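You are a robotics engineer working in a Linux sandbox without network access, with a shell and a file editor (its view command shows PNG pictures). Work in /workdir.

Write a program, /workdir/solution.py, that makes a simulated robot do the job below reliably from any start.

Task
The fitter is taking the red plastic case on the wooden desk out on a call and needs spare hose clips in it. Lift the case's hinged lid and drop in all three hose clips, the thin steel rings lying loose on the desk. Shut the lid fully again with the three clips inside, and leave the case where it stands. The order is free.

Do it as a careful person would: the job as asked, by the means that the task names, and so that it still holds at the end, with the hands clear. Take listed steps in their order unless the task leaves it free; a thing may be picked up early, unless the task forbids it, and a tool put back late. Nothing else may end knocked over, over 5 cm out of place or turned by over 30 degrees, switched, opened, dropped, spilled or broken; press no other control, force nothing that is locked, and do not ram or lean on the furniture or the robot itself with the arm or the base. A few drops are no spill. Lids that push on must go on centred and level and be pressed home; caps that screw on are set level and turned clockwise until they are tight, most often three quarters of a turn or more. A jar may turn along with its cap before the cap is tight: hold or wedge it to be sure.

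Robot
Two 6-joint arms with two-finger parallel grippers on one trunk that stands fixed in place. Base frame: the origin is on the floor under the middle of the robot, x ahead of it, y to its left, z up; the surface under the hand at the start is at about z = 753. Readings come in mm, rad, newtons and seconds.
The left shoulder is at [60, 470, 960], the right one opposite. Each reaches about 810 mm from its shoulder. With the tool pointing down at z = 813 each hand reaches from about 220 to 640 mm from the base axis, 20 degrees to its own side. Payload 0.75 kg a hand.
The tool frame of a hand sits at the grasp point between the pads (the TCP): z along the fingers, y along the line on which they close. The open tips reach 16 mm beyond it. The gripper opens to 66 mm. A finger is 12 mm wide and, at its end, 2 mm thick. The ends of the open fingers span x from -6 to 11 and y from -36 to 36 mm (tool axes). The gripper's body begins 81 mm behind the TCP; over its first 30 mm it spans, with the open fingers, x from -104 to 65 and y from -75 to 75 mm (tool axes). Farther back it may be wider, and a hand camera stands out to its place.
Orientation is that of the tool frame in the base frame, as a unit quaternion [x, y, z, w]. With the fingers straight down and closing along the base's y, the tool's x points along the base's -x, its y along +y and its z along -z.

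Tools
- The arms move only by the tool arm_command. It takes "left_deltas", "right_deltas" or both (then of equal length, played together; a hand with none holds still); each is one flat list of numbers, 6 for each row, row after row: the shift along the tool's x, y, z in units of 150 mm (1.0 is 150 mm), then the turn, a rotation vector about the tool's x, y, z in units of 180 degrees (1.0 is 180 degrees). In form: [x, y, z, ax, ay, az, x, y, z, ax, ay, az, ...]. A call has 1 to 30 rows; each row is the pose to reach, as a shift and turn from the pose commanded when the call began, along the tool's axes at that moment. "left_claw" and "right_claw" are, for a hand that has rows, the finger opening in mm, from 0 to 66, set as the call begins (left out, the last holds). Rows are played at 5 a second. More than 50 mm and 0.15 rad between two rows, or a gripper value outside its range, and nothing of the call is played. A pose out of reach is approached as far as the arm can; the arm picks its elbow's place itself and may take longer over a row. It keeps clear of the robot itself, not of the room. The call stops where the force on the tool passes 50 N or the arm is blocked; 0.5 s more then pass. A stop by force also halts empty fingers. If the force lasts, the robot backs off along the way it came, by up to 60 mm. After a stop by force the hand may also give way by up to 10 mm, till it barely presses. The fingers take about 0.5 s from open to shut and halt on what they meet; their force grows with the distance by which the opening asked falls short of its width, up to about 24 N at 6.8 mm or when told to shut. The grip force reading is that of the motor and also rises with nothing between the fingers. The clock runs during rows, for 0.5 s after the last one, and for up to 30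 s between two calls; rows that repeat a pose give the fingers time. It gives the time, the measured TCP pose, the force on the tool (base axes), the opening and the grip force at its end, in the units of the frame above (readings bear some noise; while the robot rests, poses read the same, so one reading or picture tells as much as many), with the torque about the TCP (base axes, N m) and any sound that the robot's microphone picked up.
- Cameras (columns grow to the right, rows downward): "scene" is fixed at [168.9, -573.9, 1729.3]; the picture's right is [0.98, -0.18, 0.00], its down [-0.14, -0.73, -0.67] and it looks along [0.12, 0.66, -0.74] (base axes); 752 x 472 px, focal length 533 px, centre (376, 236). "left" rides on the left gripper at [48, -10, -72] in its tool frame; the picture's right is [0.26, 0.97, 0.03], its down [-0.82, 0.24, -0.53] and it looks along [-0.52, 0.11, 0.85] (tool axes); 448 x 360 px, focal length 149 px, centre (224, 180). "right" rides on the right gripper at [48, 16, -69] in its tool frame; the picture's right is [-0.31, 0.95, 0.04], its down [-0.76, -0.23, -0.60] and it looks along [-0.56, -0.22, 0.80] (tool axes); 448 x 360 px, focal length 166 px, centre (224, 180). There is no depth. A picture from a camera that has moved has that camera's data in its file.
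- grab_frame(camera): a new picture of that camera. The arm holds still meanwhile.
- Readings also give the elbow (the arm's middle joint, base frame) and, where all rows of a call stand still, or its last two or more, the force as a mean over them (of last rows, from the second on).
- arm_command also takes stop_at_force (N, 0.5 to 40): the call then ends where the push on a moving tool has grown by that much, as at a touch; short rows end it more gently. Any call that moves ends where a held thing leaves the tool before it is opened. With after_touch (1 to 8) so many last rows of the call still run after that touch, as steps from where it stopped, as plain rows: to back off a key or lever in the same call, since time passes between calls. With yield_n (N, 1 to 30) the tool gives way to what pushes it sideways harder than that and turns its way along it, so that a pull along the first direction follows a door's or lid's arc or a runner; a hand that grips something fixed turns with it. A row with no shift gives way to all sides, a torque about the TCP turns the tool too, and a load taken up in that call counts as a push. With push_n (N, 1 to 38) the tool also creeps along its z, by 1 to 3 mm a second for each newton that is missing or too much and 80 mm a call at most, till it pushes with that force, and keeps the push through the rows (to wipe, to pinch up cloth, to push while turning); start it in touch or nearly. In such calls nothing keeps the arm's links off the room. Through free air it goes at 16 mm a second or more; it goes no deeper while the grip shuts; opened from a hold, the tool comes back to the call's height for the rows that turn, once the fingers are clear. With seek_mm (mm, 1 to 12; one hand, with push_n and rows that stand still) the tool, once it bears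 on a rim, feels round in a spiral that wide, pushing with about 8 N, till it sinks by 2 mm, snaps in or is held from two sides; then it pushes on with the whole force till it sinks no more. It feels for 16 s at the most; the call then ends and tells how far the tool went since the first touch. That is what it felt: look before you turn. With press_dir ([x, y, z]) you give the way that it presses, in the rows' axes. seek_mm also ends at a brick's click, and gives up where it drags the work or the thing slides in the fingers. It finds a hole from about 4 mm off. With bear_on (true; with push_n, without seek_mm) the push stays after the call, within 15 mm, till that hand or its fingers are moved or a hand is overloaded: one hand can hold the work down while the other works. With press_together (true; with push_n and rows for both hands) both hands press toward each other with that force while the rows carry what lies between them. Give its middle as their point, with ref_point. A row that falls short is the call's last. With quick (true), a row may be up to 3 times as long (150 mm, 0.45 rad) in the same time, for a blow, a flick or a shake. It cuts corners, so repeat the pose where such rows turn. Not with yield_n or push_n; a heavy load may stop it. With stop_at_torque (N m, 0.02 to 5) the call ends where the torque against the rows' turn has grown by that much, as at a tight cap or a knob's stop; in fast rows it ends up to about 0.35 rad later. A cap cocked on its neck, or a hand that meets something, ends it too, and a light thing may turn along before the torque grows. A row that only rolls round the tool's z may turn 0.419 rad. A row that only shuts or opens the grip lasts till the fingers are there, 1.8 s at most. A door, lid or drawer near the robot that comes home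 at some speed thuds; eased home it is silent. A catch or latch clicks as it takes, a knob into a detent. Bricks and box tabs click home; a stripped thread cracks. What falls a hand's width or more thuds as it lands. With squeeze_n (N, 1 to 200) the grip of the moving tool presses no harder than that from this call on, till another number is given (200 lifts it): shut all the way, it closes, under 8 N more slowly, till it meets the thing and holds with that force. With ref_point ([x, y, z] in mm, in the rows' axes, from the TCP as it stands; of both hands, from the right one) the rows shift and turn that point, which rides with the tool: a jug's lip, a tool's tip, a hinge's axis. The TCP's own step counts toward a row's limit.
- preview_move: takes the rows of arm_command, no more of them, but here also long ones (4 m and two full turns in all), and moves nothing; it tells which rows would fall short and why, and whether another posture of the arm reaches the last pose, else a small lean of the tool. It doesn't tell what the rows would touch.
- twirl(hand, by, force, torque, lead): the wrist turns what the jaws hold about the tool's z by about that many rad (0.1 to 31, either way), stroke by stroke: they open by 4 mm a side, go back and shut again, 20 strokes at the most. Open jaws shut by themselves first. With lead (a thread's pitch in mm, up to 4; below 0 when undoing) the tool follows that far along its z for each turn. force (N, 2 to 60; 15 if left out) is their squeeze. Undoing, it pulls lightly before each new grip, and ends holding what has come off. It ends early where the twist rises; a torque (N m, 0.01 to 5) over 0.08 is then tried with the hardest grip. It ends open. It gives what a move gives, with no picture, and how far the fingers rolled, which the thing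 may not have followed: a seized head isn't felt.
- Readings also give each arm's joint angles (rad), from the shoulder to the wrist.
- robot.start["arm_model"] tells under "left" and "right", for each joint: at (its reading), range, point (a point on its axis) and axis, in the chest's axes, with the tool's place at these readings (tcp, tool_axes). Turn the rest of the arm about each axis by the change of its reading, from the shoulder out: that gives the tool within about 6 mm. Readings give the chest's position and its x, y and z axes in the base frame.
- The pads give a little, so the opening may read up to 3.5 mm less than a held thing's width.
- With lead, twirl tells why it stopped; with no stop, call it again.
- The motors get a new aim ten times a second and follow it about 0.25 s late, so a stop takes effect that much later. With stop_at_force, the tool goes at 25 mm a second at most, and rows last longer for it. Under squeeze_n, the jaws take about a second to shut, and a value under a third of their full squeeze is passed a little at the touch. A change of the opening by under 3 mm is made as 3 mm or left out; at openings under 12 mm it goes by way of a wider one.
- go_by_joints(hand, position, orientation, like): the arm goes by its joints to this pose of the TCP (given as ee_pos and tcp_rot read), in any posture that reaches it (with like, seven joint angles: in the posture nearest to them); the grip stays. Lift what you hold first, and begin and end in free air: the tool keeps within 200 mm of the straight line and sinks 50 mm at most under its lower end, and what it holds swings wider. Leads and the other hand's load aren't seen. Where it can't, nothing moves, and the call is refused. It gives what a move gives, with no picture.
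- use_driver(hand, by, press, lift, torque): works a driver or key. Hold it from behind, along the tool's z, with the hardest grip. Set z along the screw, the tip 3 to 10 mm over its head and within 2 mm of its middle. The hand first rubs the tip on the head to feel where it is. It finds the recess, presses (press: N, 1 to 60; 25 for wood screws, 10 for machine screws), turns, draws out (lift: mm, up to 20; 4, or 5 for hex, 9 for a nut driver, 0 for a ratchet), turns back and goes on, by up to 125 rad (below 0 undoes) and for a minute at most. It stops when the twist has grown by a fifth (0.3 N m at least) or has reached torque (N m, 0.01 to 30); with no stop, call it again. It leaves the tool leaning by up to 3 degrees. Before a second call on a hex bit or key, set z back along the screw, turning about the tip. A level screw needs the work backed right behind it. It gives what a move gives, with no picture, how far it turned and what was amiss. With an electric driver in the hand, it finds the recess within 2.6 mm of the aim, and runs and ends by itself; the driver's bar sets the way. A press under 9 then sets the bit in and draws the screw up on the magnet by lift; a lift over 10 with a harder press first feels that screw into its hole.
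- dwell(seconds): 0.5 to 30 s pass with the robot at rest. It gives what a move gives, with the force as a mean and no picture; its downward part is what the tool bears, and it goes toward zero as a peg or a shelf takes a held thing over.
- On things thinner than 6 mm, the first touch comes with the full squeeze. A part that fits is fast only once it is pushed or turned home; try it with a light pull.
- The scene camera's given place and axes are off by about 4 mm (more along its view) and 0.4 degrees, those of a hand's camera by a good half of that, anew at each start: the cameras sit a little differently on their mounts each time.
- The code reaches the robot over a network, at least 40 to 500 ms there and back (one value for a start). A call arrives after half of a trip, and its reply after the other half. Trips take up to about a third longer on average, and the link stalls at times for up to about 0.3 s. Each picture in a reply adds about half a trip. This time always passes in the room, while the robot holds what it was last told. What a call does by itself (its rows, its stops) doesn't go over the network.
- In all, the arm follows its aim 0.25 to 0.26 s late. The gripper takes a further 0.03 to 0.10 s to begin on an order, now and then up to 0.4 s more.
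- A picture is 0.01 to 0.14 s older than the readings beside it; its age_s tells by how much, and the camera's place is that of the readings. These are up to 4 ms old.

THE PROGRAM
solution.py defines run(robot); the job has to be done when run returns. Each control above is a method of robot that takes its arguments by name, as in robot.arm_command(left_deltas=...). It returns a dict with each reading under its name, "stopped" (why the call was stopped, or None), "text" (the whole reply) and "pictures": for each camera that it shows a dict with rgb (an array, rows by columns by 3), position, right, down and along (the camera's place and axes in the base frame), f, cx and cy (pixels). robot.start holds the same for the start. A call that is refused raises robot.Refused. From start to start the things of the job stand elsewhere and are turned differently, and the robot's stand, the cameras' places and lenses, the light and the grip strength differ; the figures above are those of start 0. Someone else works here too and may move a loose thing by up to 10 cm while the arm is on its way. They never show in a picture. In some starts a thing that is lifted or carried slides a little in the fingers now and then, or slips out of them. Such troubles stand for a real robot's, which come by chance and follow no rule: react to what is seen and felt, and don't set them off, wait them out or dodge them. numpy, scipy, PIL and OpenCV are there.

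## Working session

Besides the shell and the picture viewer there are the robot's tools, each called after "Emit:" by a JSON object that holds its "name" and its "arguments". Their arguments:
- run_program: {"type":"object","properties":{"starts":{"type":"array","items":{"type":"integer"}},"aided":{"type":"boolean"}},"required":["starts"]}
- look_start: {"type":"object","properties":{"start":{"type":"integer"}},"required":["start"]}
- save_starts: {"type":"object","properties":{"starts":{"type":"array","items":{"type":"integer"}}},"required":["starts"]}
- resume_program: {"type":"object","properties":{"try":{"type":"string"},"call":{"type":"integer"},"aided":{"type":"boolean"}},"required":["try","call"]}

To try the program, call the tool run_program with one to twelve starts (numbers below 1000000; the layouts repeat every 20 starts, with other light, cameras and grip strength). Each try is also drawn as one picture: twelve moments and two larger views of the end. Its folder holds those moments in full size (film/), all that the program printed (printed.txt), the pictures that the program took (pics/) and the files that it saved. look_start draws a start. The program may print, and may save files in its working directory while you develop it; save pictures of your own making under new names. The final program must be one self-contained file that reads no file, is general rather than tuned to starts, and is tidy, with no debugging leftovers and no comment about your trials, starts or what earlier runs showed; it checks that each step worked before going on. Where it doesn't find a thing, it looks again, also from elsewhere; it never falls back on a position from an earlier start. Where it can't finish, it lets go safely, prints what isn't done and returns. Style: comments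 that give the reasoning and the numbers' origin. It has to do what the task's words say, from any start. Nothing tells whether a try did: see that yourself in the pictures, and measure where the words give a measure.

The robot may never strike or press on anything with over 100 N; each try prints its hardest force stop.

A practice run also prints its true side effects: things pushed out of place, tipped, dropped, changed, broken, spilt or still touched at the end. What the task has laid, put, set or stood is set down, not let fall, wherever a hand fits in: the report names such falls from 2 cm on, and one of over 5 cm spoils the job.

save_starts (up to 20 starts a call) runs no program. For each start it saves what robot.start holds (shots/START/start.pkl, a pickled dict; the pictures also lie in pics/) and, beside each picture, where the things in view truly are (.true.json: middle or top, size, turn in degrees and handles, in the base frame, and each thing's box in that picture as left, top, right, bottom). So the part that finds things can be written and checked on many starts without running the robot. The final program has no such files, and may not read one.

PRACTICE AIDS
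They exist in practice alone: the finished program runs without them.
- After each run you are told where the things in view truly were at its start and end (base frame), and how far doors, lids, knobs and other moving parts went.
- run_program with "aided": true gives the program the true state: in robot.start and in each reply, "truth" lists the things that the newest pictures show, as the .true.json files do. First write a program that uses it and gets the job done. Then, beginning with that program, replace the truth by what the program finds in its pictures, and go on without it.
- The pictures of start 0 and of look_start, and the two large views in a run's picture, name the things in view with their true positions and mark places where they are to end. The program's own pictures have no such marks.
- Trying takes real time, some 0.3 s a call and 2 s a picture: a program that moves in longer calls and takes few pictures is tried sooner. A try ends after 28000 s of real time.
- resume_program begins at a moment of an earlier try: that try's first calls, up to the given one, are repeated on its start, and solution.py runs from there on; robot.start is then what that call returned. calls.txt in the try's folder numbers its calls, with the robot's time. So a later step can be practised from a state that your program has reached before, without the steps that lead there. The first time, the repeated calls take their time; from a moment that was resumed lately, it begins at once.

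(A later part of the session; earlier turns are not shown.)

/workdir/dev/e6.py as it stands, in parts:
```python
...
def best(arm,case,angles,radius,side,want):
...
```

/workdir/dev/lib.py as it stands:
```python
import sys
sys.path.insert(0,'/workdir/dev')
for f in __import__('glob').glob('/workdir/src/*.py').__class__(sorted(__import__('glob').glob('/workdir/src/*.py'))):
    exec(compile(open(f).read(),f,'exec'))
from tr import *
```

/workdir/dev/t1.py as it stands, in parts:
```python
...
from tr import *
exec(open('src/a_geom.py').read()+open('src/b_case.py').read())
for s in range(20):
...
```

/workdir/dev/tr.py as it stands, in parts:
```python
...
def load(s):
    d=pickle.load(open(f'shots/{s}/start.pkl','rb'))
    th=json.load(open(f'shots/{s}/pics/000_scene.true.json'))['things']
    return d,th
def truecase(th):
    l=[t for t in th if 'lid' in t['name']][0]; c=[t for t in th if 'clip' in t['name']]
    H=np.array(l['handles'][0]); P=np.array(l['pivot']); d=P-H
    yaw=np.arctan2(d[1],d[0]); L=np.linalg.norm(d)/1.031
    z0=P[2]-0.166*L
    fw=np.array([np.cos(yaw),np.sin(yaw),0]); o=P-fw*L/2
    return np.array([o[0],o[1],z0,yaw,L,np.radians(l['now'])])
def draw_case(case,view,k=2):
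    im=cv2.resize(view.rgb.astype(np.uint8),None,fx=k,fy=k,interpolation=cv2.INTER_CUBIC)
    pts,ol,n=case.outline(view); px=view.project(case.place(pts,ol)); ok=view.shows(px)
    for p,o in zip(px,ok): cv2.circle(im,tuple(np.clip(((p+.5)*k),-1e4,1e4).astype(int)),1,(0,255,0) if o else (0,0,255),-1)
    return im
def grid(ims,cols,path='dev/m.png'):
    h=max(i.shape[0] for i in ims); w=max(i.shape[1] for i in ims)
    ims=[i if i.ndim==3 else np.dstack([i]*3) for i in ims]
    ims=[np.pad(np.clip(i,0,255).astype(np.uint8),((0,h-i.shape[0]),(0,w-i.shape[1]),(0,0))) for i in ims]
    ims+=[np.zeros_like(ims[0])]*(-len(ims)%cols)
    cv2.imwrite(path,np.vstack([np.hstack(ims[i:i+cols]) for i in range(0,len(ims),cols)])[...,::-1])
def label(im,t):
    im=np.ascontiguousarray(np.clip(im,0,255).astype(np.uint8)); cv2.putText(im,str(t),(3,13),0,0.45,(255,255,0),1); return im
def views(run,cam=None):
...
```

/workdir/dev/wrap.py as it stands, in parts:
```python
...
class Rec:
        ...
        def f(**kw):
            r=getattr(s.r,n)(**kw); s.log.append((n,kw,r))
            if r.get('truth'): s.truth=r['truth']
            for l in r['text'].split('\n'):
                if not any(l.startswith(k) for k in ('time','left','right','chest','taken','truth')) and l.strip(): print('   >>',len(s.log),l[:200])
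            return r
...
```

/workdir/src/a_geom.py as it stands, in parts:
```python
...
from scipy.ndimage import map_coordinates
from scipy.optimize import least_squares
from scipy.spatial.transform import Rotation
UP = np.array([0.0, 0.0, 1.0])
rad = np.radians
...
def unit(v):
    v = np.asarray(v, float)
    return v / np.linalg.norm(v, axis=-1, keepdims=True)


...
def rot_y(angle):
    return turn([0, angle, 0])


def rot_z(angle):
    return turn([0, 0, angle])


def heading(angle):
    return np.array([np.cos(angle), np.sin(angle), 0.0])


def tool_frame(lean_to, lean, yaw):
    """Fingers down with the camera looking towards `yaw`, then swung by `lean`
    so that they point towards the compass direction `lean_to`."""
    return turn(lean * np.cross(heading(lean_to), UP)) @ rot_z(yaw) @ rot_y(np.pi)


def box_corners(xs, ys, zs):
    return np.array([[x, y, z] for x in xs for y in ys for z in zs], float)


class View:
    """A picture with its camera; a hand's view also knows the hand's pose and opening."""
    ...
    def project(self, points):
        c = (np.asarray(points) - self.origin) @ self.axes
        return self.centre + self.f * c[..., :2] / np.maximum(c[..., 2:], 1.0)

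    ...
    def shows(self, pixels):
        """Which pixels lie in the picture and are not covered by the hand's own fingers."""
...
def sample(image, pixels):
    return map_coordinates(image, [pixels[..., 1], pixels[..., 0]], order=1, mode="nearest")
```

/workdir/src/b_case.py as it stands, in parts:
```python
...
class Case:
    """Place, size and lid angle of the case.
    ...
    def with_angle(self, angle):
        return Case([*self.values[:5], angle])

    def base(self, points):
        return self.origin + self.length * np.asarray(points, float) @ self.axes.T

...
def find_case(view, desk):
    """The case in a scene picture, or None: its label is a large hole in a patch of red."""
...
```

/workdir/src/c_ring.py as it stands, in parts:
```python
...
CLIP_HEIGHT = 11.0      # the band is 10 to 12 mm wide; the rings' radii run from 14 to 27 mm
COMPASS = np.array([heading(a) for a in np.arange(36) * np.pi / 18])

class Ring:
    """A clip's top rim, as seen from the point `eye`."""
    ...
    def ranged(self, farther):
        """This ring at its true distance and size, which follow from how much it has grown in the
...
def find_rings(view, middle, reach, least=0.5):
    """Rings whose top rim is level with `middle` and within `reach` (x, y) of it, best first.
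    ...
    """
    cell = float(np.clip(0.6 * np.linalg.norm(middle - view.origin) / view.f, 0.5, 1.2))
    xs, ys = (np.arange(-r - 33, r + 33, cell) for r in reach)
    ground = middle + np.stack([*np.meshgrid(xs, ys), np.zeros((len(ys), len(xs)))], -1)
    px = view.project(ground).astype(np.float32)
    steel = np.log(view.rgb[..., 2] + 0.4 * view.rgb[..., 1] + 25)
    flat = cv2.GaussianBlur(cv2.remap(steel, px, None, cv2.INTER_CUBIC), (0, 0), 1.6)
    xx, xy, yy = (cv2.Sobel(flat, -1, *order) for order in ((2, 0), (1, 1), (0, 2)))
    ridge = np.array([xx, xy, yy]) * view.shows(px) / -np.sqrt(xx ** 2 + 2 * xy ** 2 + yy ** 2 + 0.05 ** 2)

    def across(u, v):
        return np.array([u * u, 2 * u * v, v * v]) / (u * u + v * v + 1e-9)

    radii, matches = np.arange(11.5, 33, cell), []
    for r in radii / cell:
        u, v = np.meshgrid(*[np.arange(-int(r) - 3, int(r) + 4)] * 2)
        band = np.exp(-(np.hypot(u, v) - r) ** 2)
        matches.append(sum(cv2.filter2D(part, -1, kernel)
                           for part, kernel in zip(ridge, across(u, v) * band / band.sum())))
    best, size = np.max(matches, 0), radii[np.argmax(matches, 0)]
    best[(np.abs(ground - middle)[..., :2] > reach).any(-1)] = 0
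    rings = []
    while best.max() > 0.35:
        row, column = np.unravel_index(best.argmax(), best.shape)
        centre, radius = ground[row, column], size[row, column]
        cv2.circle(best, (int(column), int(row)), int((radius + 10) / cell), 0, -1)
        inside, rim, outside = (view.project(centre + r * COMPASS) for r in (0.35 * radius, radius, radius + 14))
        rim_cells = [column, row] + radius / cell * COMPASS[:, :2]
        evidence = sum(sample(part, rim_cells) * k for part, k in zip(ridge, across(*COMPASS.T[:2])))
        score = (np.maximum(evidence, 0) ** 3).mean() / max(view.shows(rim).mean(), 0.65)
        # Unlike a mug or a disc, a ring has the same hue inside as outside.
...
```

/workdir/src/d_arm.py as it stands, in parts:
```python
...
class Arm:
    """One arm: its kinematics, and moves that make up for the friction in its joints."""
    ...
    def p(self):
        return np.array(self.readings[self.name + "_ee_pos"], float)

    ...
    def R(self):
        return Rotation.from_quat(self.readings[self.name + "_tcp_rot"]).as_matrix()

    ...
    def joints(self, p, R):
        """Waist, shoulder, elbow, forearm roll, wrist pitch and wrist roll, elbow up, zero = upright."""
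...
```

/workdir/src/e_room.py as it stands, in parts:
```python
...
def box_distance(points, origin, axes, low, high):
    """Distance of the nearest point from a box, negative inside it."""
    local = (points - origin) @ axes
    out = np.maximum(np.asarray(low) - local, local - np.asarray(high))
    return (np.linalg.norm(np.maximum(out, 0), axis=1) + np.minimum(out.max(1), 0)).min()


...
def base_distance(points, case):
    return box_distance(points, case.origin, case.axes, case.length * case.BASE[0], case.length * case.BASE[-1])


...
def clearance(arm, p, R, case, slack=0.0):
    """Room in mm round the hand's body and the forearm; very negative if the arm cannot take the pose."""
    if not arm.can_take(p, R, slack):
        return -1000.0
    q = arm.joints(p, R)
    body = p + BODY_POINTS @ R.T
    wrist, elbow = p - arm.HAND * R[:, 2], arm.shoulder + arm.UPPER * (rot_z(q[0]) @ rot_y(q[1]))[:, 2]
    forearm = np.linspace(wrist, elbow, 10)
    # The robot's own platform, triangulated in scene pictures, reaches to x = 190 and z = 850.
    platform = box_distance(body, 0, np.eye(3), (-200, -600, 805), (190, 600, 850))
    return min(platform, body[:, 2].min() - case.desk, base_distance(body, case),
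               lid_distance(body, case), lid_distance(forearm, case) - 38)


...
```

View /workdir/runs/023_start0/film.png

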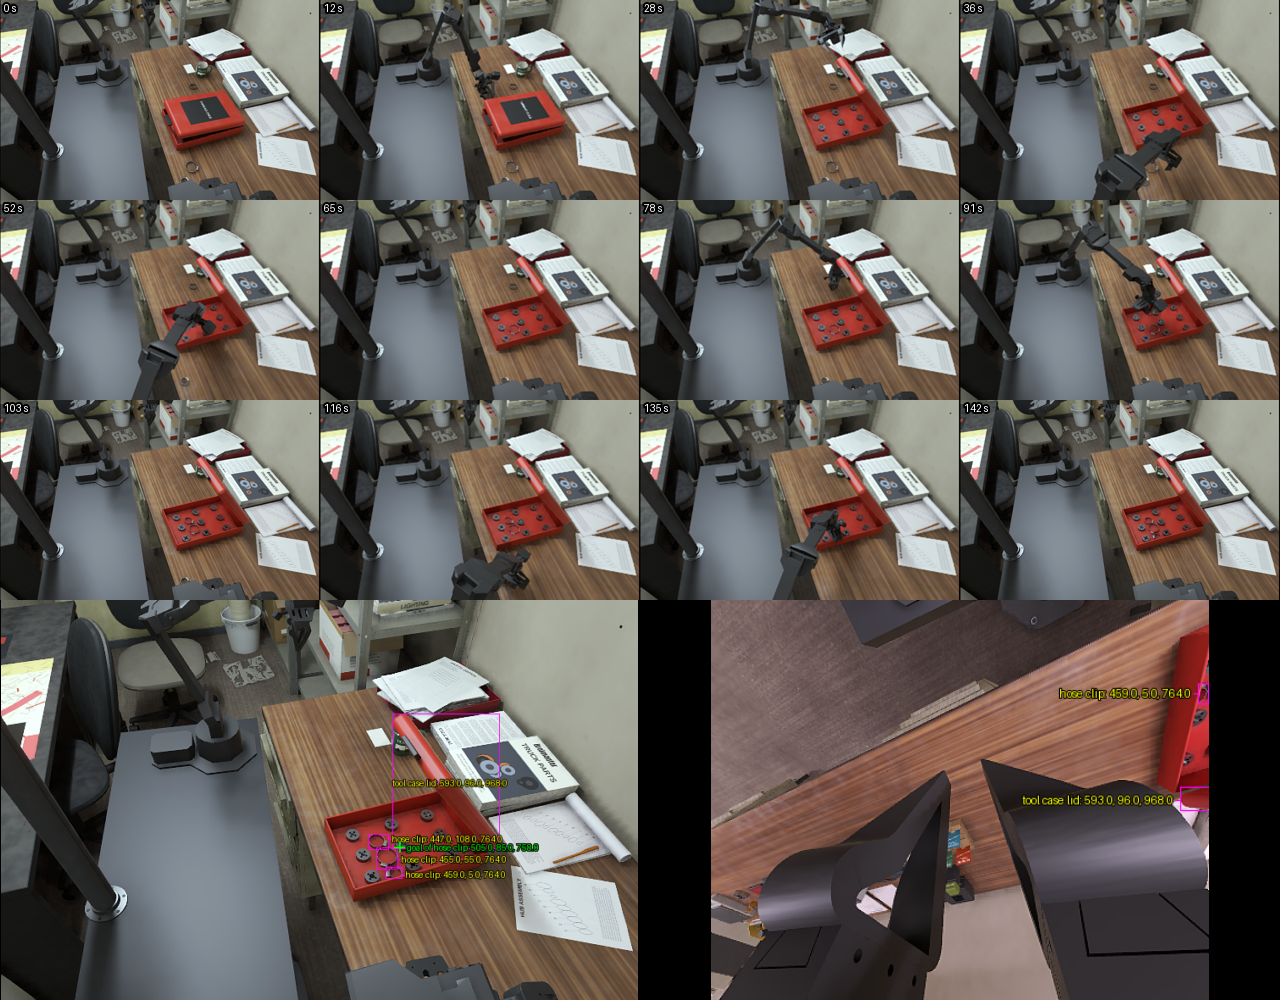

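```bash
cd /workdir; cat > dev/v.py <<'E'
exec(open('/workdir/dev/lib.py').read())
s,vs=views(sys.argv[1]); idx=eval(sys.argv[2]) if len(sys.argv)>2 else range(len(vs))
ims=[label(cv2.resize(np.asarray(vs[i][1]['rgb']),(448,360 if vs[i][0]!='scene' else 281),interpolation=cv2.INTER_AREA),f'{i} {vs[i][0]}') for i in idx if i<len(vs)]
grid(ims,4,'dev/m2.png')
E
python3 dev/v.py 023_start3 'range(4,24)'
```

```text
(no output)
```

View /workdir/dev/m2.png

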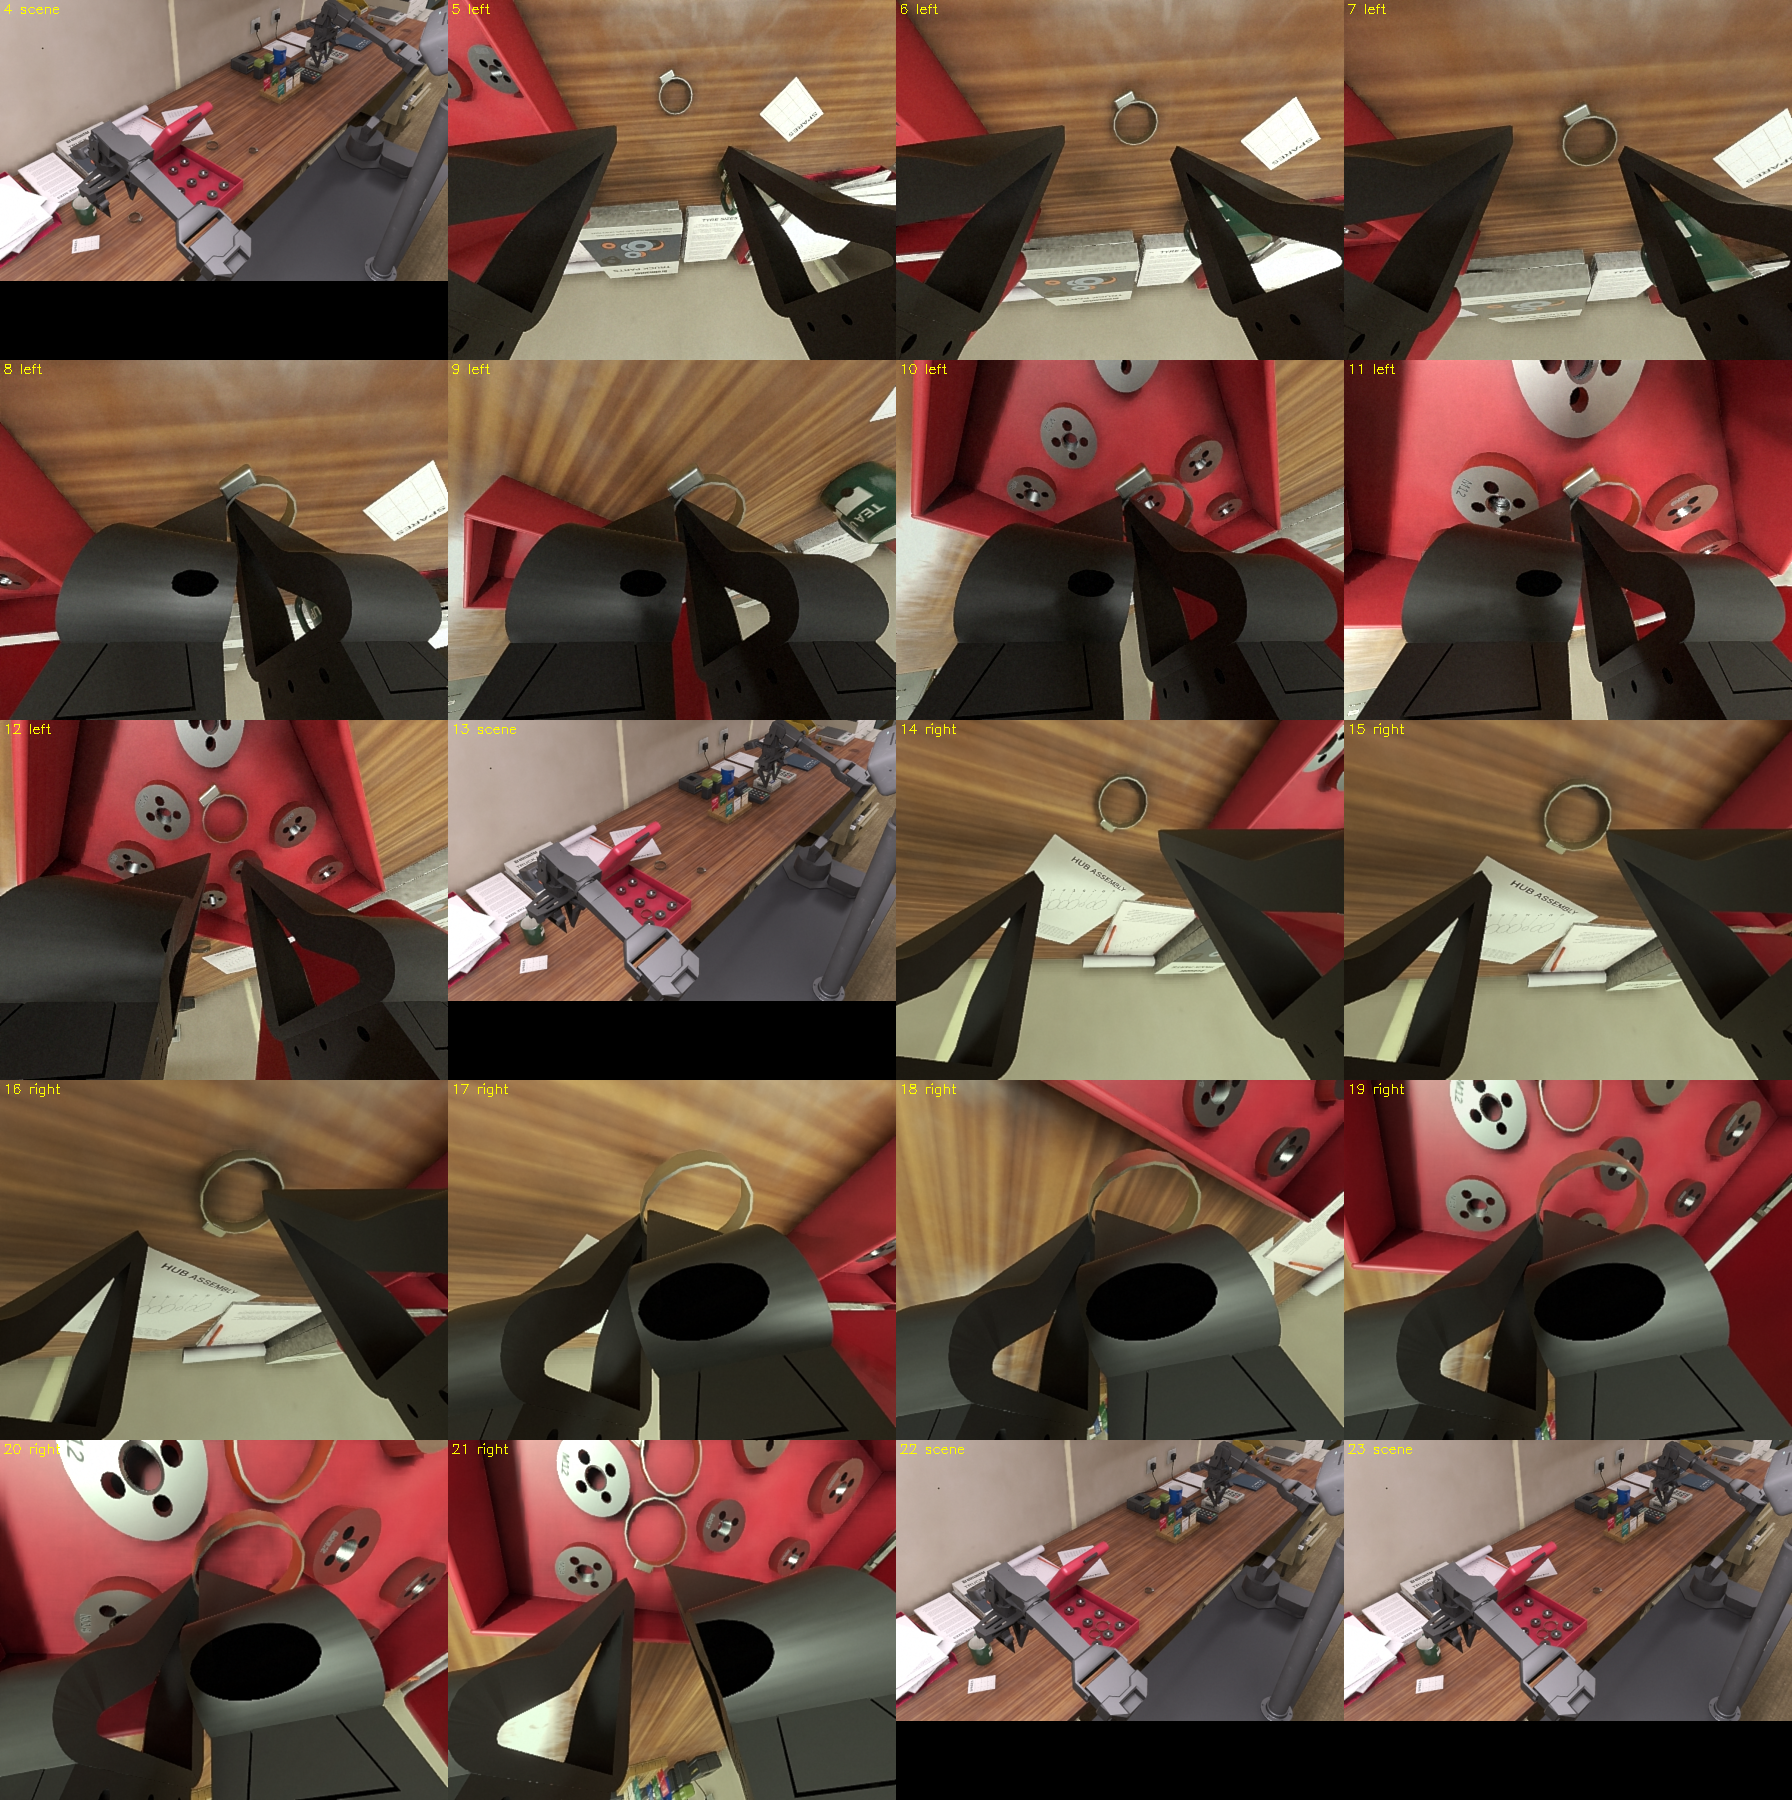

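```bash
cd /workdir; cat > dev/top.py <<'E'
exec(open('/workdir/dev/lib.py').read())
ims=[]
for st in range(20):
    d,th=load(st); c=Case(truecase(th)); v=View(d['pictures']['scene'])
    X,Y=np.meshgrid(np.arange(950,150,-3.),np.arange(750,-650,-3.),indexing='ij')
    px=v.project(np.stack([X,Y,0*X+c.desk],-1)).astype(np.float32)
    im=label(cv2.remap(v.rgb,px,None,cv2.INTER_LINEAR),st)
    for x in (400,600,800): cv2.line(im,(0,int((950-x)/3)),(500,int((950-x)/3)),(0,255,255),1)
    for y in (-400,0,400): cv2.line(im,(int((750-y)/3),0),(int((750-y)/3),500),(0,255,255),1)
    ims.append(im)
grid(ims,4)
E
python3 dev/top.py
```

```text
(no output)
```

View /workdir/dev/m.png

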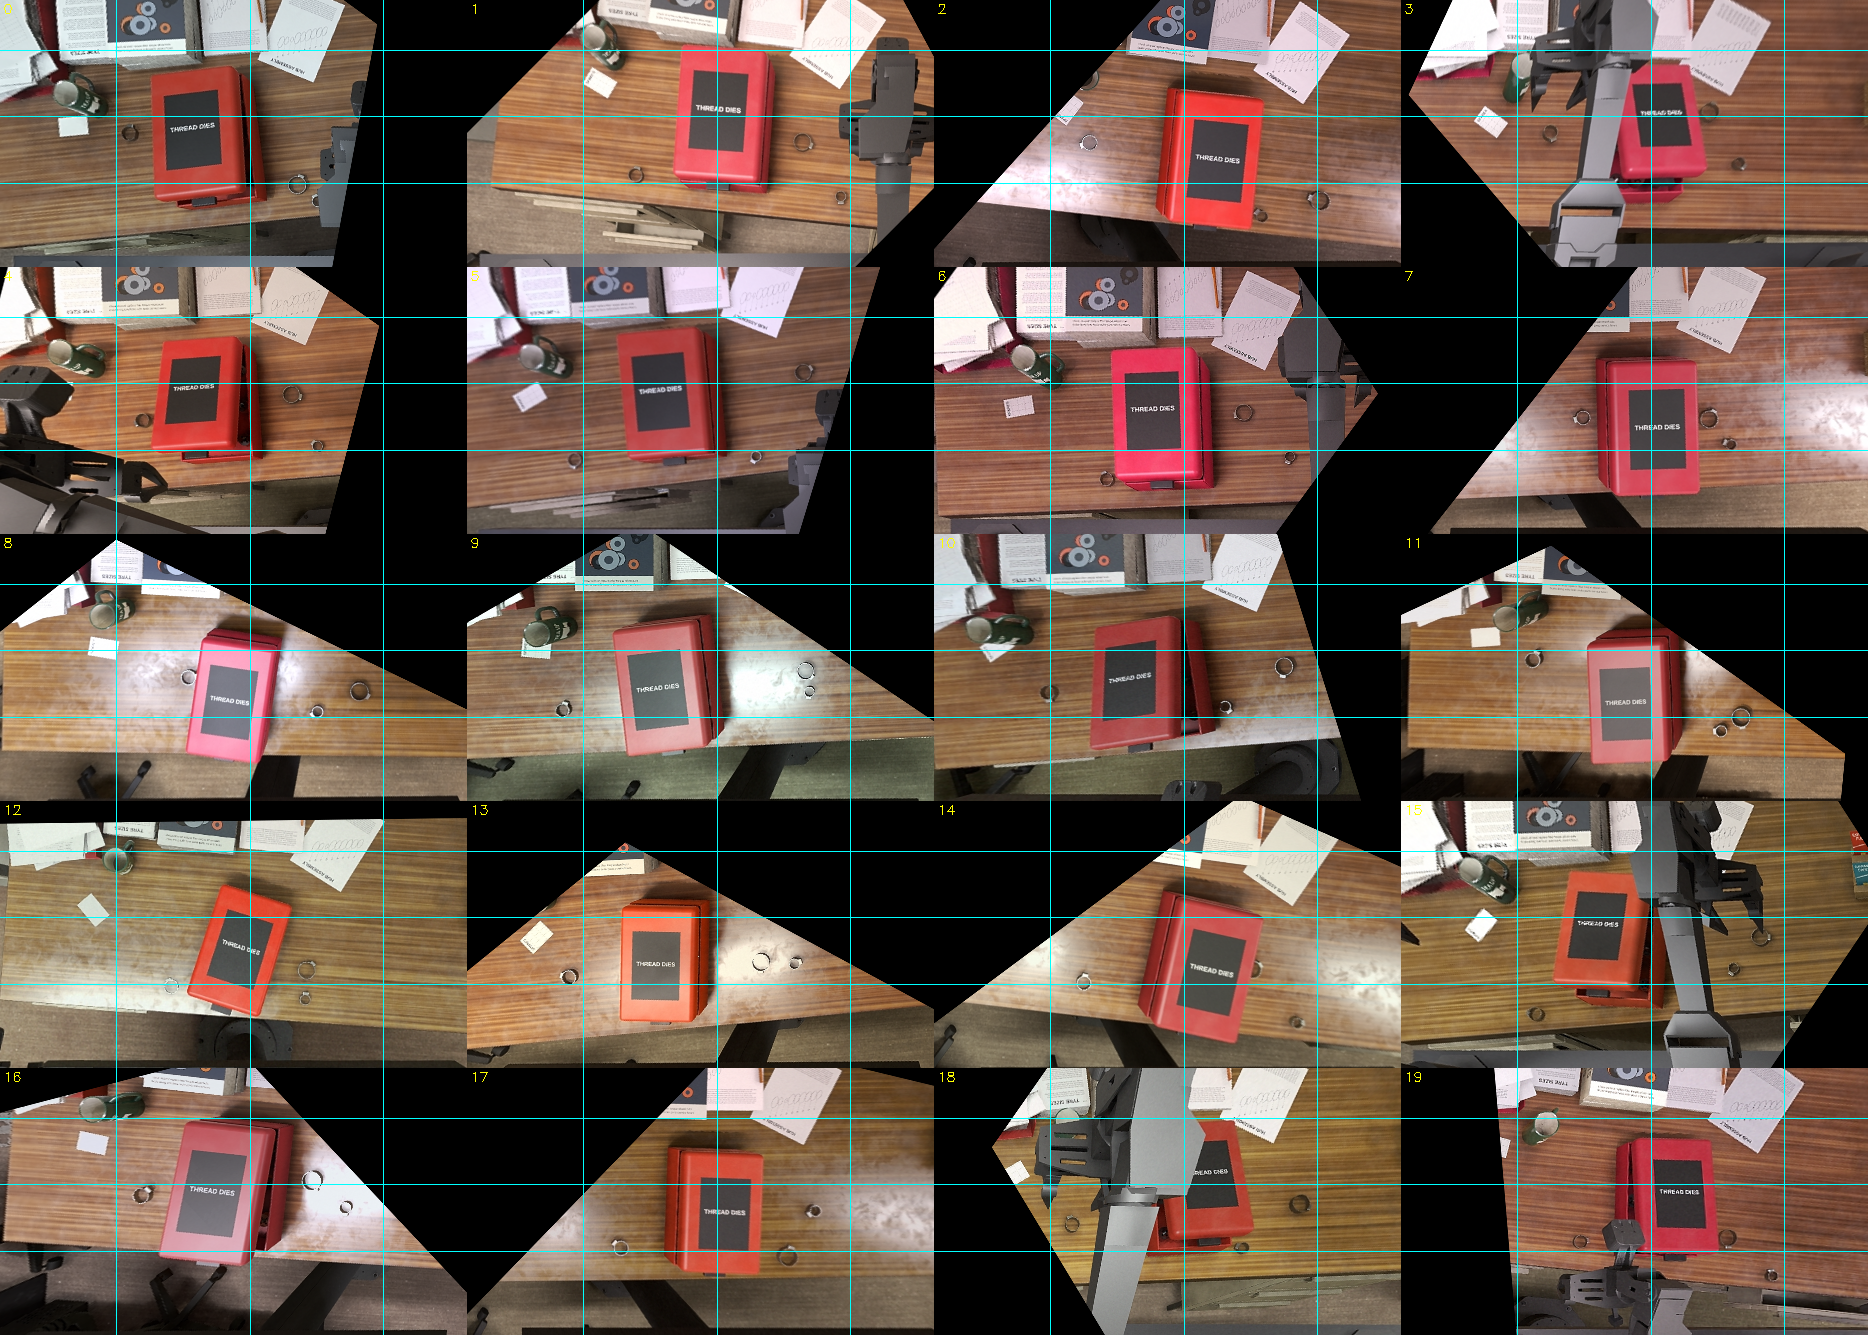

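```bash
cd /workdir; python3 - <<'E'
s=open('src/c_ring.py').read()
a=s.index('    rings = []\n')
s=s[:a]+'''
    def evidence(circle, maps):
        cells = circle[:2] + circle[2] * COMPASS[:, :2]
        return sum(sample(part, cells) * k for part, k in zip(maps, across(*COMPASS.T[:2])))

    rings = []
    while best.max() > 0.35:
        row, column = np.unravel_index(best.argmax(), best.shape)
        circle = np.array([column, row, size[row, column] / cell])
        cv2.circle(best, (int(column), int(row)), int(circle[2] + 10 / cell), 0, -1)
        inside, rim, outside = (view.project(ground[row, column] + r * COMPASS)
                                for r in size[row, column] * np.array([0.35, 1, 1]) + [0, 0, 14])
        score = (np.maximum(evidence(circle, ridge), 0) ** 3).mean() / max(view.shows(rim).mean(), 0.65)
        # Unlike a mug or a disc, a ring has the same hue inside as outside.
        tint = [np.log((np.median(sample(c, inside)) + 15) / (np.median(sample(c, outside)) + 15))
                for c in view.rgb.transpose(2, 0, 1)]
        if score > least and np.ptp(tint) < 0.3:
            maps = ridge * strength ** POW
            x, y, r = cell * minimize(lambda c: -evidence(c, maps).mean(), circle, method="Nelder-Mead",
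                                      options={"initial_simplex": circle + np.eye(4, 3) / 2, "xatol": 0.02}).x
            rings.append(Ring(view.origin, ground[0, 0] + [x, y, 0], r, score))
    return sorted(rings, key=lambda ring: -ring.score)
POW=0.5


'''
s=s.replace('''    ridge = np.array([xx, xy, yy]) * view.shows(px) / -np.sqrt(xx ** 2 + 2 * xy ** 2 + yy ** 2 + 0.05 ** 2)
''','''    strength = np.sqrt(xx ** 2 + 2 * xy ** 2 + yy ** 2 + 0.05 ** 2)     # 0.05 is about the pictures' grain
    ridge = -np.array([xx, xy, yy]) * view.shows(px) / strength
''').replace('np.arange(36) * np.pi / 18','np.arange(72) * np.pi / 36')
open('src/c_ring.py','w').write(s)
s=open('src/a_geom.py').read()
open('src/a_geom.py','w').write(s.replace('import least_squares','import least_squares, minimize'))
E
cat > dev/r6.py <<'E'
exec(open('/workdir/dev/lib.py').read())
data=[]
for run in ['022_start%d'%s for s in (0,3,4,10,12,16)]+['023_start0','023_start3']:
    s,vs=views(run); d,th=load(int(run[9:])); c=Case(truecase(th))
    for t in [t for t in th if 'clip' in t['name']]:
        g=[View(p,h) for cam,p,h,_ in vs if h and h[2]>60 and h[1][2,2]<-.9 and np.linalg.norm(h[0][:2]-t['centre'][:2])<45]
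        if len(g)>=3: data.append((run,c,t,g[:3]))
for POW in (0,.5,1):
    E=[]
    for run,c,t,g in data:
        m=np.array([*t['centre'][:2],c.desk+11]); rt=min(t['size'][:2])/2-1
        rs=[min(find_rings(v,m,(45,45),.4),key=lambda r:np.linalg.norm(r.centre-m)) for v in g]
        E.append([100*(x/rt-1) for x in (rs[2].radius,rs[1].ranged(rs[0]).radius,rs[2].ranged(rs[1]).radius,rs[2].ranged(rs[0]).radius)])
        if POW==.5: print(run,rt,np.array(E[-1]))
    print(POW,np.mean(E,0),np.std(E,0))
E
python3 dev/r6.py
```

```text
0 [0.69 2.67 1.97 2.41] [3.86 1.18 1.52 1.14]
022_start0 15.0 [1.62 3.65 2.88 3.36]
022_start0 20.5 [1.76 1.8  0.94 1.48]
022_start0 25.5 [-2.08 -0.04  0.84  0.29]
022_start3 15.0 [6.02 2.6  3.77 3.03]
022_start3 20.0 [3.81 3.15 2.9  3.06]
022_start3 25.0 [7.23 1.43 1.52 1.46]
022_start4 14.5 [-1.55  3.94  2.11  3.28]
022_start4 19.5 [1.29 3.78 2.05 3.12]
022_start4 24.5 [-9.07  0.69  0.78  0.76]
022_start10 20.5 [1.44 1.36 1.23 1.33]
022_start10 25.5 [0.93 1.85 1.47 1.71]
022_start12 15.0 [1.47 2.91 0.37 1.94]
022_start12 20.0 [-4.08  2.49 -1.09  1.19]
022_start12 25.0 [-0.31  1.17  0.07  0.76]
022_start16 16.5 [-3.49  0.13  1.63  0.67]
022_start16 21.5 [0.85 3.92 3.87 3.91]
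022_start16 27.0 [-2.18  1.14  1.13  1.14]
023_start0 15.0 [0.43 4.6  2.98 3.96]
023_start0 20.5 [0.84 3.45 0.   2.07]
023_start0 25.5 [-2.8   0.08 -0.36 -0.08]
023_start3 20.0 [2.89 1.9  3.52 2.47]
023_start3 25.0 [8.08 1.66 3.   2.12]
0.5 [0.6  2.17 1.62 1.95] [3.78 1.35 1.36 1.15]
1 [0.61 2.1  1.51 1.87] [3.76 1.4  1.36 1.16]
```

```bash
cd /workdir; python3 - <<'E'
s=open('src/c_ring.py').read()
s=s.replace("POW=0.5\n","").replace("            maps = ridge * strength ** POW\n","").replace("evidence(c, maps)","evidence(c)").replace("evidence(circle, maps)","evidence(circle)").replace("evidence(circle, ridge)","evidence(circle)").replace("zip(maps,","zip(ridge,")
open('src/c_ring.py','w').write(s)

s=open('src/e_room.py').read()
s=s.replace('''    return min(platform, body[:, 2].min() - case.desk, base_distance(body, case),
''','''    # A mug and books stand along the back of the desk, so plans that stay away from there are better.
    clutter = min(box_distance(body, case.desk * UP, np.eye(3), (600, 320, 0), (1000, 800, 105)),
                  box_distance(body, case.desk * UP, np.eye(3), (735, -200, 0), (1000, 800, 80)))
    return min(platform, 16 + max(clutter, 0), body[:, 2].min() - case.desk, base_distance(body, case),
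''')
open('src/e_room.py','w').write(s)

s=open('src/b_case.py').read()
s+='''def follow_case(view, case):
    """The known case in a later scene picture, wherever its lid stands, or None."""
    def fit(shift, angle):
        start = case.with_angle(angle).values + [*shift, 0, 0, 0, 0]
        return fit_outline(lambda v: (Case(v), view), start, [20, 20, 0.1, 0.1, 0.1, 0.1])

    values, share = max((fit((0, 0), a) for a in [case.angle, *rad(np.arange(0, 61, 10))]), key=lambda f: f[1])
    if share < 0.55:    # someone may have moved it, by up to 10 cm
        shifts = itertools.product(range(-90, 91, 36), repeat=2)
        values, share = max((fit(shift, case.angle) for shift in shifts), key=lambda f: f[1])
    return Case(values) if share > 0.5 else None


'''
open('src/b_case.py','w').write(s)
E
cat > dev/t10.py <<'E'
exec(open('/workdir/dev/lib.py').read())
import time
_f=fit_outline
def fit_outline(*a,**k):
    r=_f(*a,**k); S.append(r[1]); return r
ims=[]
for run in sys.argv[1:]:
    s,vs=views(run,'scene'); S=[]
    c0=find_case(View(s['pictures']['scene']),753); print(run,c0.values-truecase(s['truth']),max(S))
    for cam,pic,h,th in vs[:1]+vs[-1:]:
        t=truecase(th); S=[]; v=View(pic); t0=time.time(); c=follow_case(v,c0.with_angle(t[5]))
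        print('   ',c and (c.values-t)*[1,1,1,57,1,57],max(S),time.time()-t0); ims.append(draw_case(c or c0.with_angle(t[5]),v,1))
grid(ims,2)
E
python3 dev/t10.py 023_start0 023_start3 021_start13 021_start21
```

```text
023_start0 [ 7.29 -0.14  0.05 -0.   -1.37 -0.  ] 0.9791666666666666
    [ 7.02 -1.18  0.07  0.13 -1.5  -0.18] 0.8390804597701149 0.3666269779205322
    [ 7.04 -1.17  0.07  0.17 -1.5  -0.13] 0.838150289017341 0.36193394660949707
023_start3 [ 30.27 -13.98  -2.52   0.08 -18.77  -0.11] 0.5620915032679739
    [ 19.31   4.92  -2.44  -0.09 -19.27   1.02] 0.539568345323741 1.9180045127868652
    [ 19.48   5.19  -2.44  -0.08 -19.27   0.99] 0.539568345323741 1.9676101207733154
021_start13 [ 4.32  2.9   2.21  0.01 -2.01  0.  ] 1.0
    [ 4.52  3.39  2.07  0.46 -1.12 -0.8 ] 0.9494163424124513 0.3409538269042969
    [ 4.68  3.16  2.29  0.66 -2.48  0.11] 0.9946808510638298 0.31639695167541504
021_start21 [ 4.33 -1.71  6.48  0.01 -1.08 -0.01] 0.9946808510638298
    [ 6.72 -2.3   6.7   0.24 -2.42 -0.67] 0.7863247863247863 0.39600157737731934
    [ 4.98 -1.69  6.57  0.41 -1.64 -0.31] 0.9340659340659341 0.356184720993042
```

View /workdir/dev/m.png

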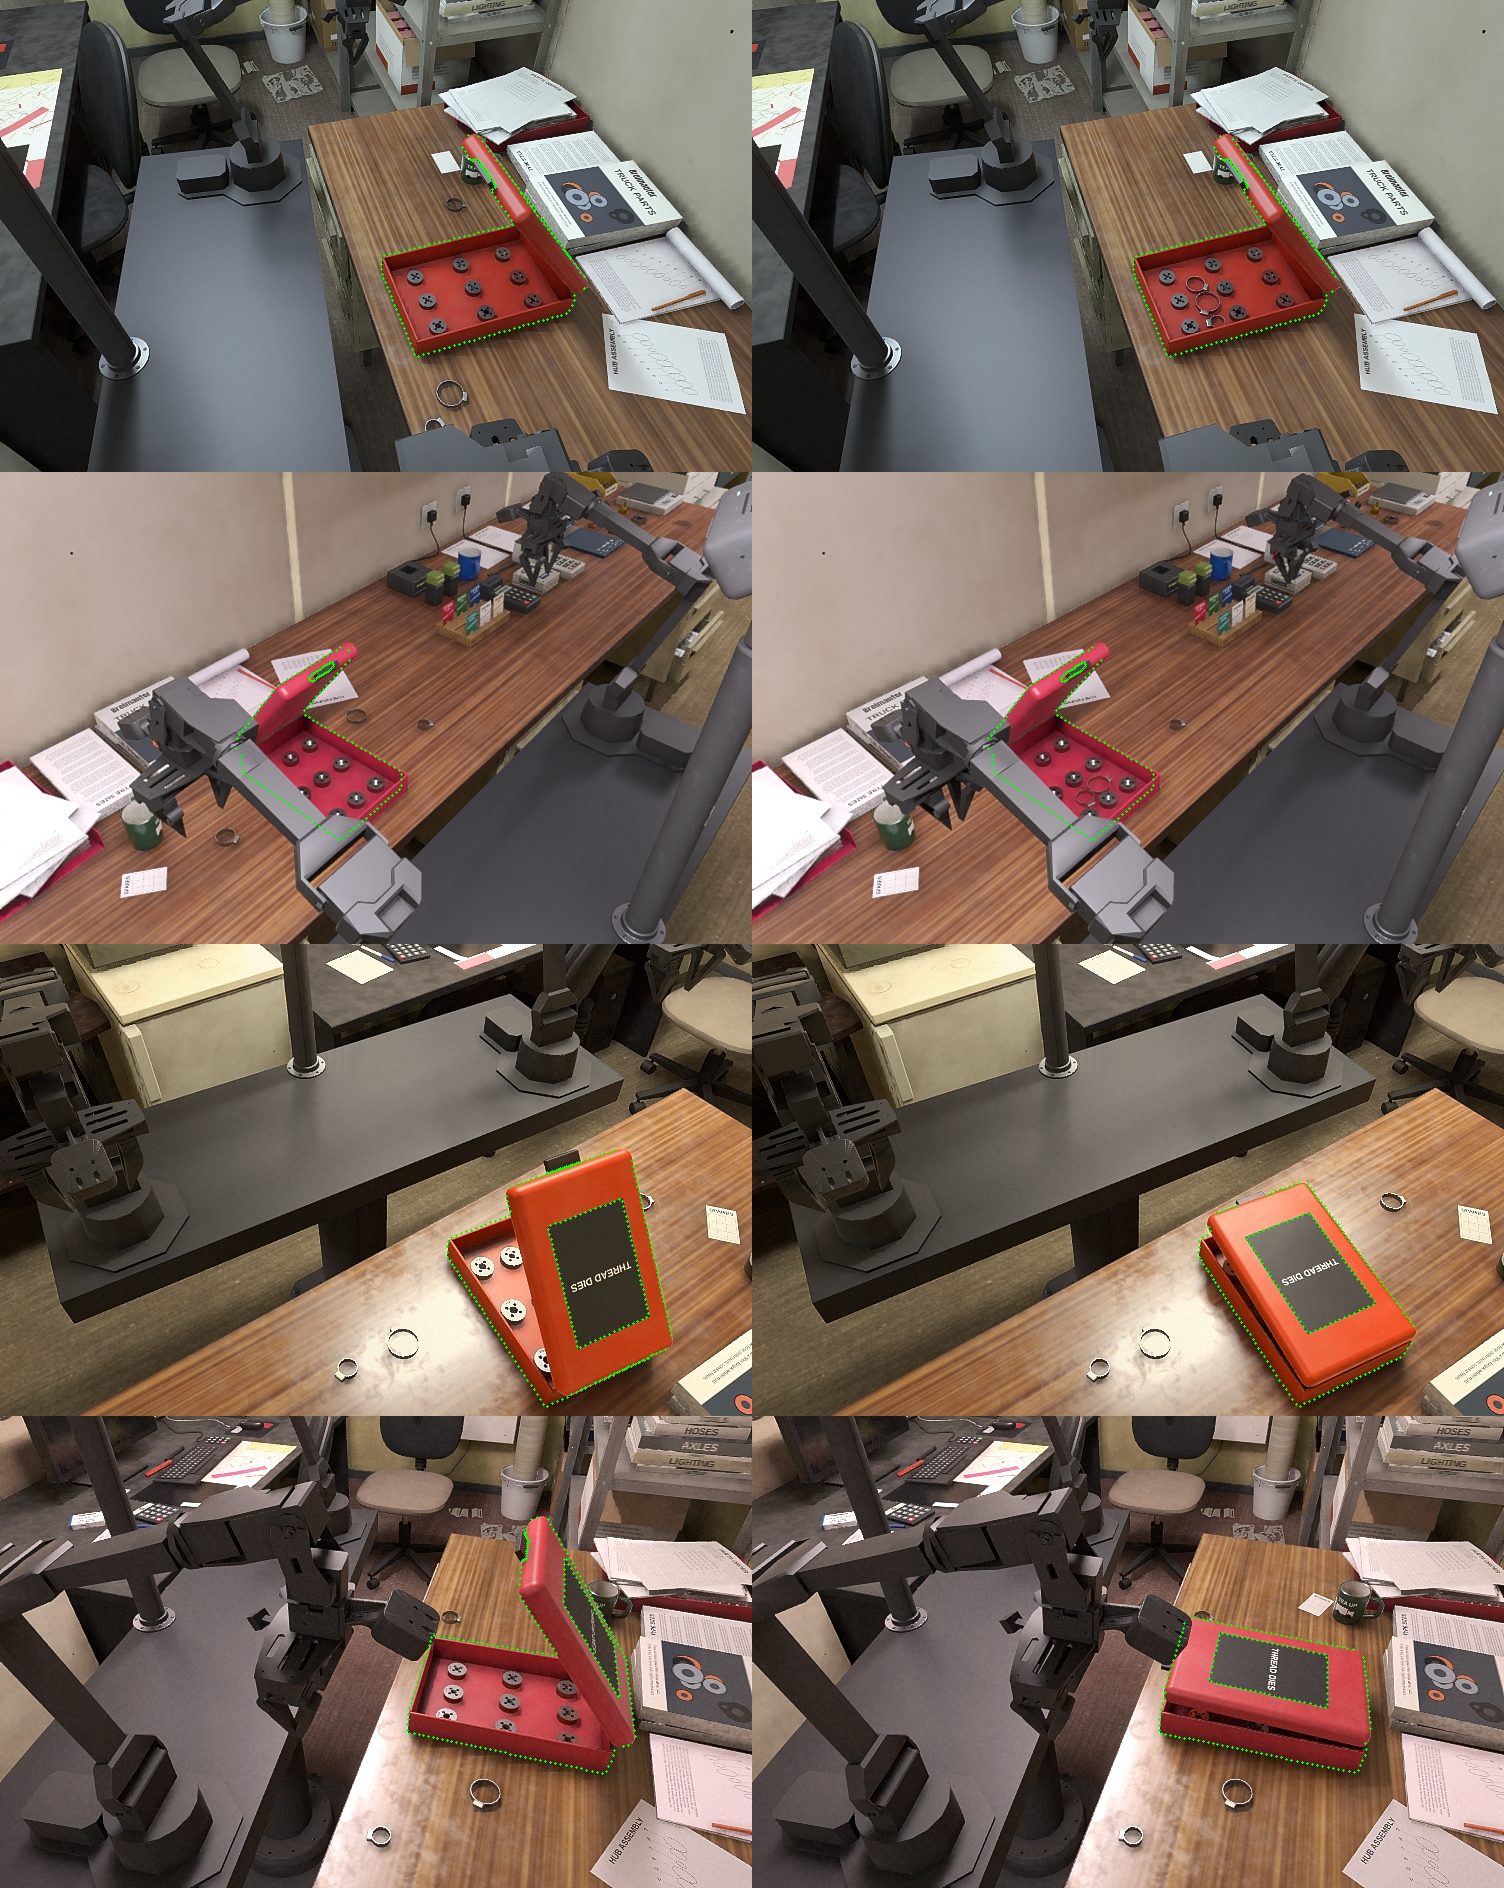

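```bash
cd /workdir; cat > dev/t11.py <<'E'
exec(open('/workdir/dev/lib.py').read())
_f=fit_outline
def fit_outline(*a,**k):
    r=_f(*a,**k); S.append(r[1]); return r
cands=[(w,r,z) for w in (0,25,50) for r,z in ((240,1158),(260,1000),(400,1000))]
print(cands)
def hidden(arm,p,R,eye,pts):
    q=arm.joints(p,R); wrist=p-200*R[:,2]; elbow=arm.shoulder+arm.UPPER*(rot_z(q[0])@rot_y(q[1]))[:,2]
    links=np.vstack([np.linspace(a,b,8) for a,b in ((arm.shoulder,elbow),(elbow,wrist),(wrist,p-40*R[:,2]))]+[p+R@[-80,0,-115]])-eye
    d=np.linalg.norm(np.cross(links[:,None],unit(pts-eye)),axis=-1).min(0)
    return (d<55).mean()
for st in list(range(20))+[21,26,32,36,41,46,56,66]:
    d,th=load(st); v=View(d['pictures']['scene']); t=truecase(th); c=Case(t); S=[0]; c0=find_case(v,753)
    arms=[Arm(None,d,n) for n in ('left','right')]
    pts=c.base(box_corners(np.linspace(-.5,.5,6),np.linspace(-.32,.32,5),(0,.27)))
    o=''
    for a in arms:
        h=[hidden(a,a.shoulder*[1,1,0]+r*heading(a.side*rad(w))+z*UP,tool_frame(0,0,a.side*rad(w)),v.origin,pts) for w,r,z in cands]
        if max(h)>0: o+=' %s %s'%(a.name[0],(100*np.array(h)).astype(int))
    print(st,v.origin.round(),arms[0].p.round(),arms[1].p.round(),'%.2f'%max(S),c0 and ((c0.values-t)*[1,1,1,57,1,57]).round(),o)
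E
python3 dev/t11.py
```

```text
[(0, 240, 1158), (0, 260, 1000), (0, 400, 1000), (25, 240, 1158), (25, 260, 1000), (25, 400, 1000), (50, 240, 1158), (50, 260, 1000), (50, 400, 1000)]
0 [ 169. -574. 1729.] [ 300.  470. 1158.] [ 300. -470. 1158.] 0.98 [ 7. -0.  0. -0. -1. -0.] 
1 [  16. -426. 1776.] [ 300.  470. 1158.] [ 300. -469. 1157.] 0.99 [-1.  3.  6.  0. -0. -0.] 
2 [ 758.  430. 1751.] [ 300.  470. 1157.] [ 286. -209. 1219.] 0.99 [10.  4. 10.  0. -6.  0.] 
3 [-272.  779. 1820.] [ 300.  470. 1158.] [ 300. -470. 1158.] 0.56 [ 30. -14.  -3.   5. -19.  -6.]  l [48 20 16 33 16  0 25 15  0]
4 [ 230. -501. 1578.] [ 294.  198. 1202.] [ 273. -101. 1176.] 0.99 [ -6. -12.  10.  -0.  -9.   0.] 
5 [ 257. -576. 1747.] [ 300.  470. 1157.] [ 301. -470. 1158.] 1.00 [ -8. -12.  12.  -0.  -7.  -0.] 
6 [ -55. -504. 1698.] [ 300.  470. 1158.] [ 300. -470. 1158.] 0.98 [-8. -9.  4. -0. -4. -0.] 
7 [ 778.  558. 1649.] [ 300.  470. 1158.] [ 300. -470. 1157.] 0.90 [ 6.  2.  3. -0. -5.  0.] 
8 [ 947. -270. 1629.] [ 300.  470. 1158.] [ 254. -141. 1185.] 1.00 [  1. -11.   2.   1.  -4.   1.] 
9 [ 896. -482. 1678.] [ 300.  470. 1158.] [ 300. -470. 1158.] 1.00 [ 3. -2.  8. -0. -4. -0.] 
10 [ 524. -732. 1582.] [ 300.  470. 1157.] [ 300. -470. 1158.] 0.97 [ 1. -2.  3. -0. -4. -0.]  r [0 0 8 0 0 0 0 0 0]
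11 [ 965. -395. 1473.] [ 301.  470. 1188.] [ 256. -137. 1192.] 1.00 [-0.  9. -0.  0. -5.  0.] 
12 [ 575.   46. 1926.] [ 300.  470. 1158.] [ 300. -470. 1157.] 0.98 [ 3. -4.  2. -0.  2. -4.] 
13 [ 900. -415. 1691.] [ 306.  179. 1181.] [ 300. -470. 1158.] 1.00 [ 4.  3.  2.  1. -2.  0.] 
14 [ 869.  541. 1588.] [ 300.  470. 1158.] [ 300. -470. 1157.] 0.90 [-1.  8.  6. -0. -6.  0.] 
15 [-174. -820. 1837.] [ 254.  142. 1197.] [ 300. -470. 1157.] 0.88 [-1. -4. -1. -0. -1.  0.]  r [23  0  0  3  0  0  1  1  0]
16 [ 917. -713. 1550.] [ 300.  470. 1158.] [ 300. -470. 1158.] 0.97 [-2. 19. -6. -0.  2. -0.] 
17 [ 821.  631. 1586.] [ 300.  470. 1158.] [ 300. -470. 1157.] 0.95 [  5. -14.  -3.   0.  -2.   0.] 
18 [  39.  618. 1633.] [ 301.  470. 1197.] [ 252. -144. 1198.] 0.00 None  l [40  0  0  0  0  0  0  0  0]
19 [ 322.  899. 1943.] [ 301.  470. 1183.] [ 266. -116. 1186.] 0.89 [ 3. -8.  2. -0.  0. -0.]  l [18  0  6  0  0  0  0  0  0]
21 [ 442. -824. 1536.] [ 300.  470. 1158.] [ 300. -469. 1157.] 0.99 [ 4. -2.  6.  0. -1. -0.]  r [ 6 10 70  0  0  0  0  0  0]
26 [-624. 1059. 1918.] [ 300.  470. 1158.] [ 300. -470. 1158.] 0.00 None  l [65 60 30 65 65 16 70 65 10]
32 [ 145. -601. 1491.] [ 266.  118. 1188.] [ 266. -118. 1188.] 0.98 [-2.  4.  2.  0.  1. -0.]  r [100   3  11  25   0   0   0   0   0]
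36 [ 985. -717. 1484.] [ 300.  470. 1158.] [ 301. -470. 1158.] 0.91 [-1.  3. -6.  0. -3.  0.] 
41 [ 830. -844. 1944.] [ 300.  470. 1158.] [ 300. -469. 1157.] 1.00 [-1.  4.  6. -0. -2.  0.] 
46 [ 817. -506. 1633.] [ 300.  470. 1158.] [ 300. -470. 1158.] 0.99 [ 2.  5.  4.  0. -2.  0.] 
56 [ 224. -522. 1808.] [ 300.  470. 1158.] [ 300. -470. 1158.] 0.99 [-1.  1. -6.  0.  1. -0.] 
66 [ 744.  568. 1635.] [ 300.  470. 1158.] [ 300. -470. 1157.] 0.99 [-1.  4.  4.  0.  0.  0.] 
```

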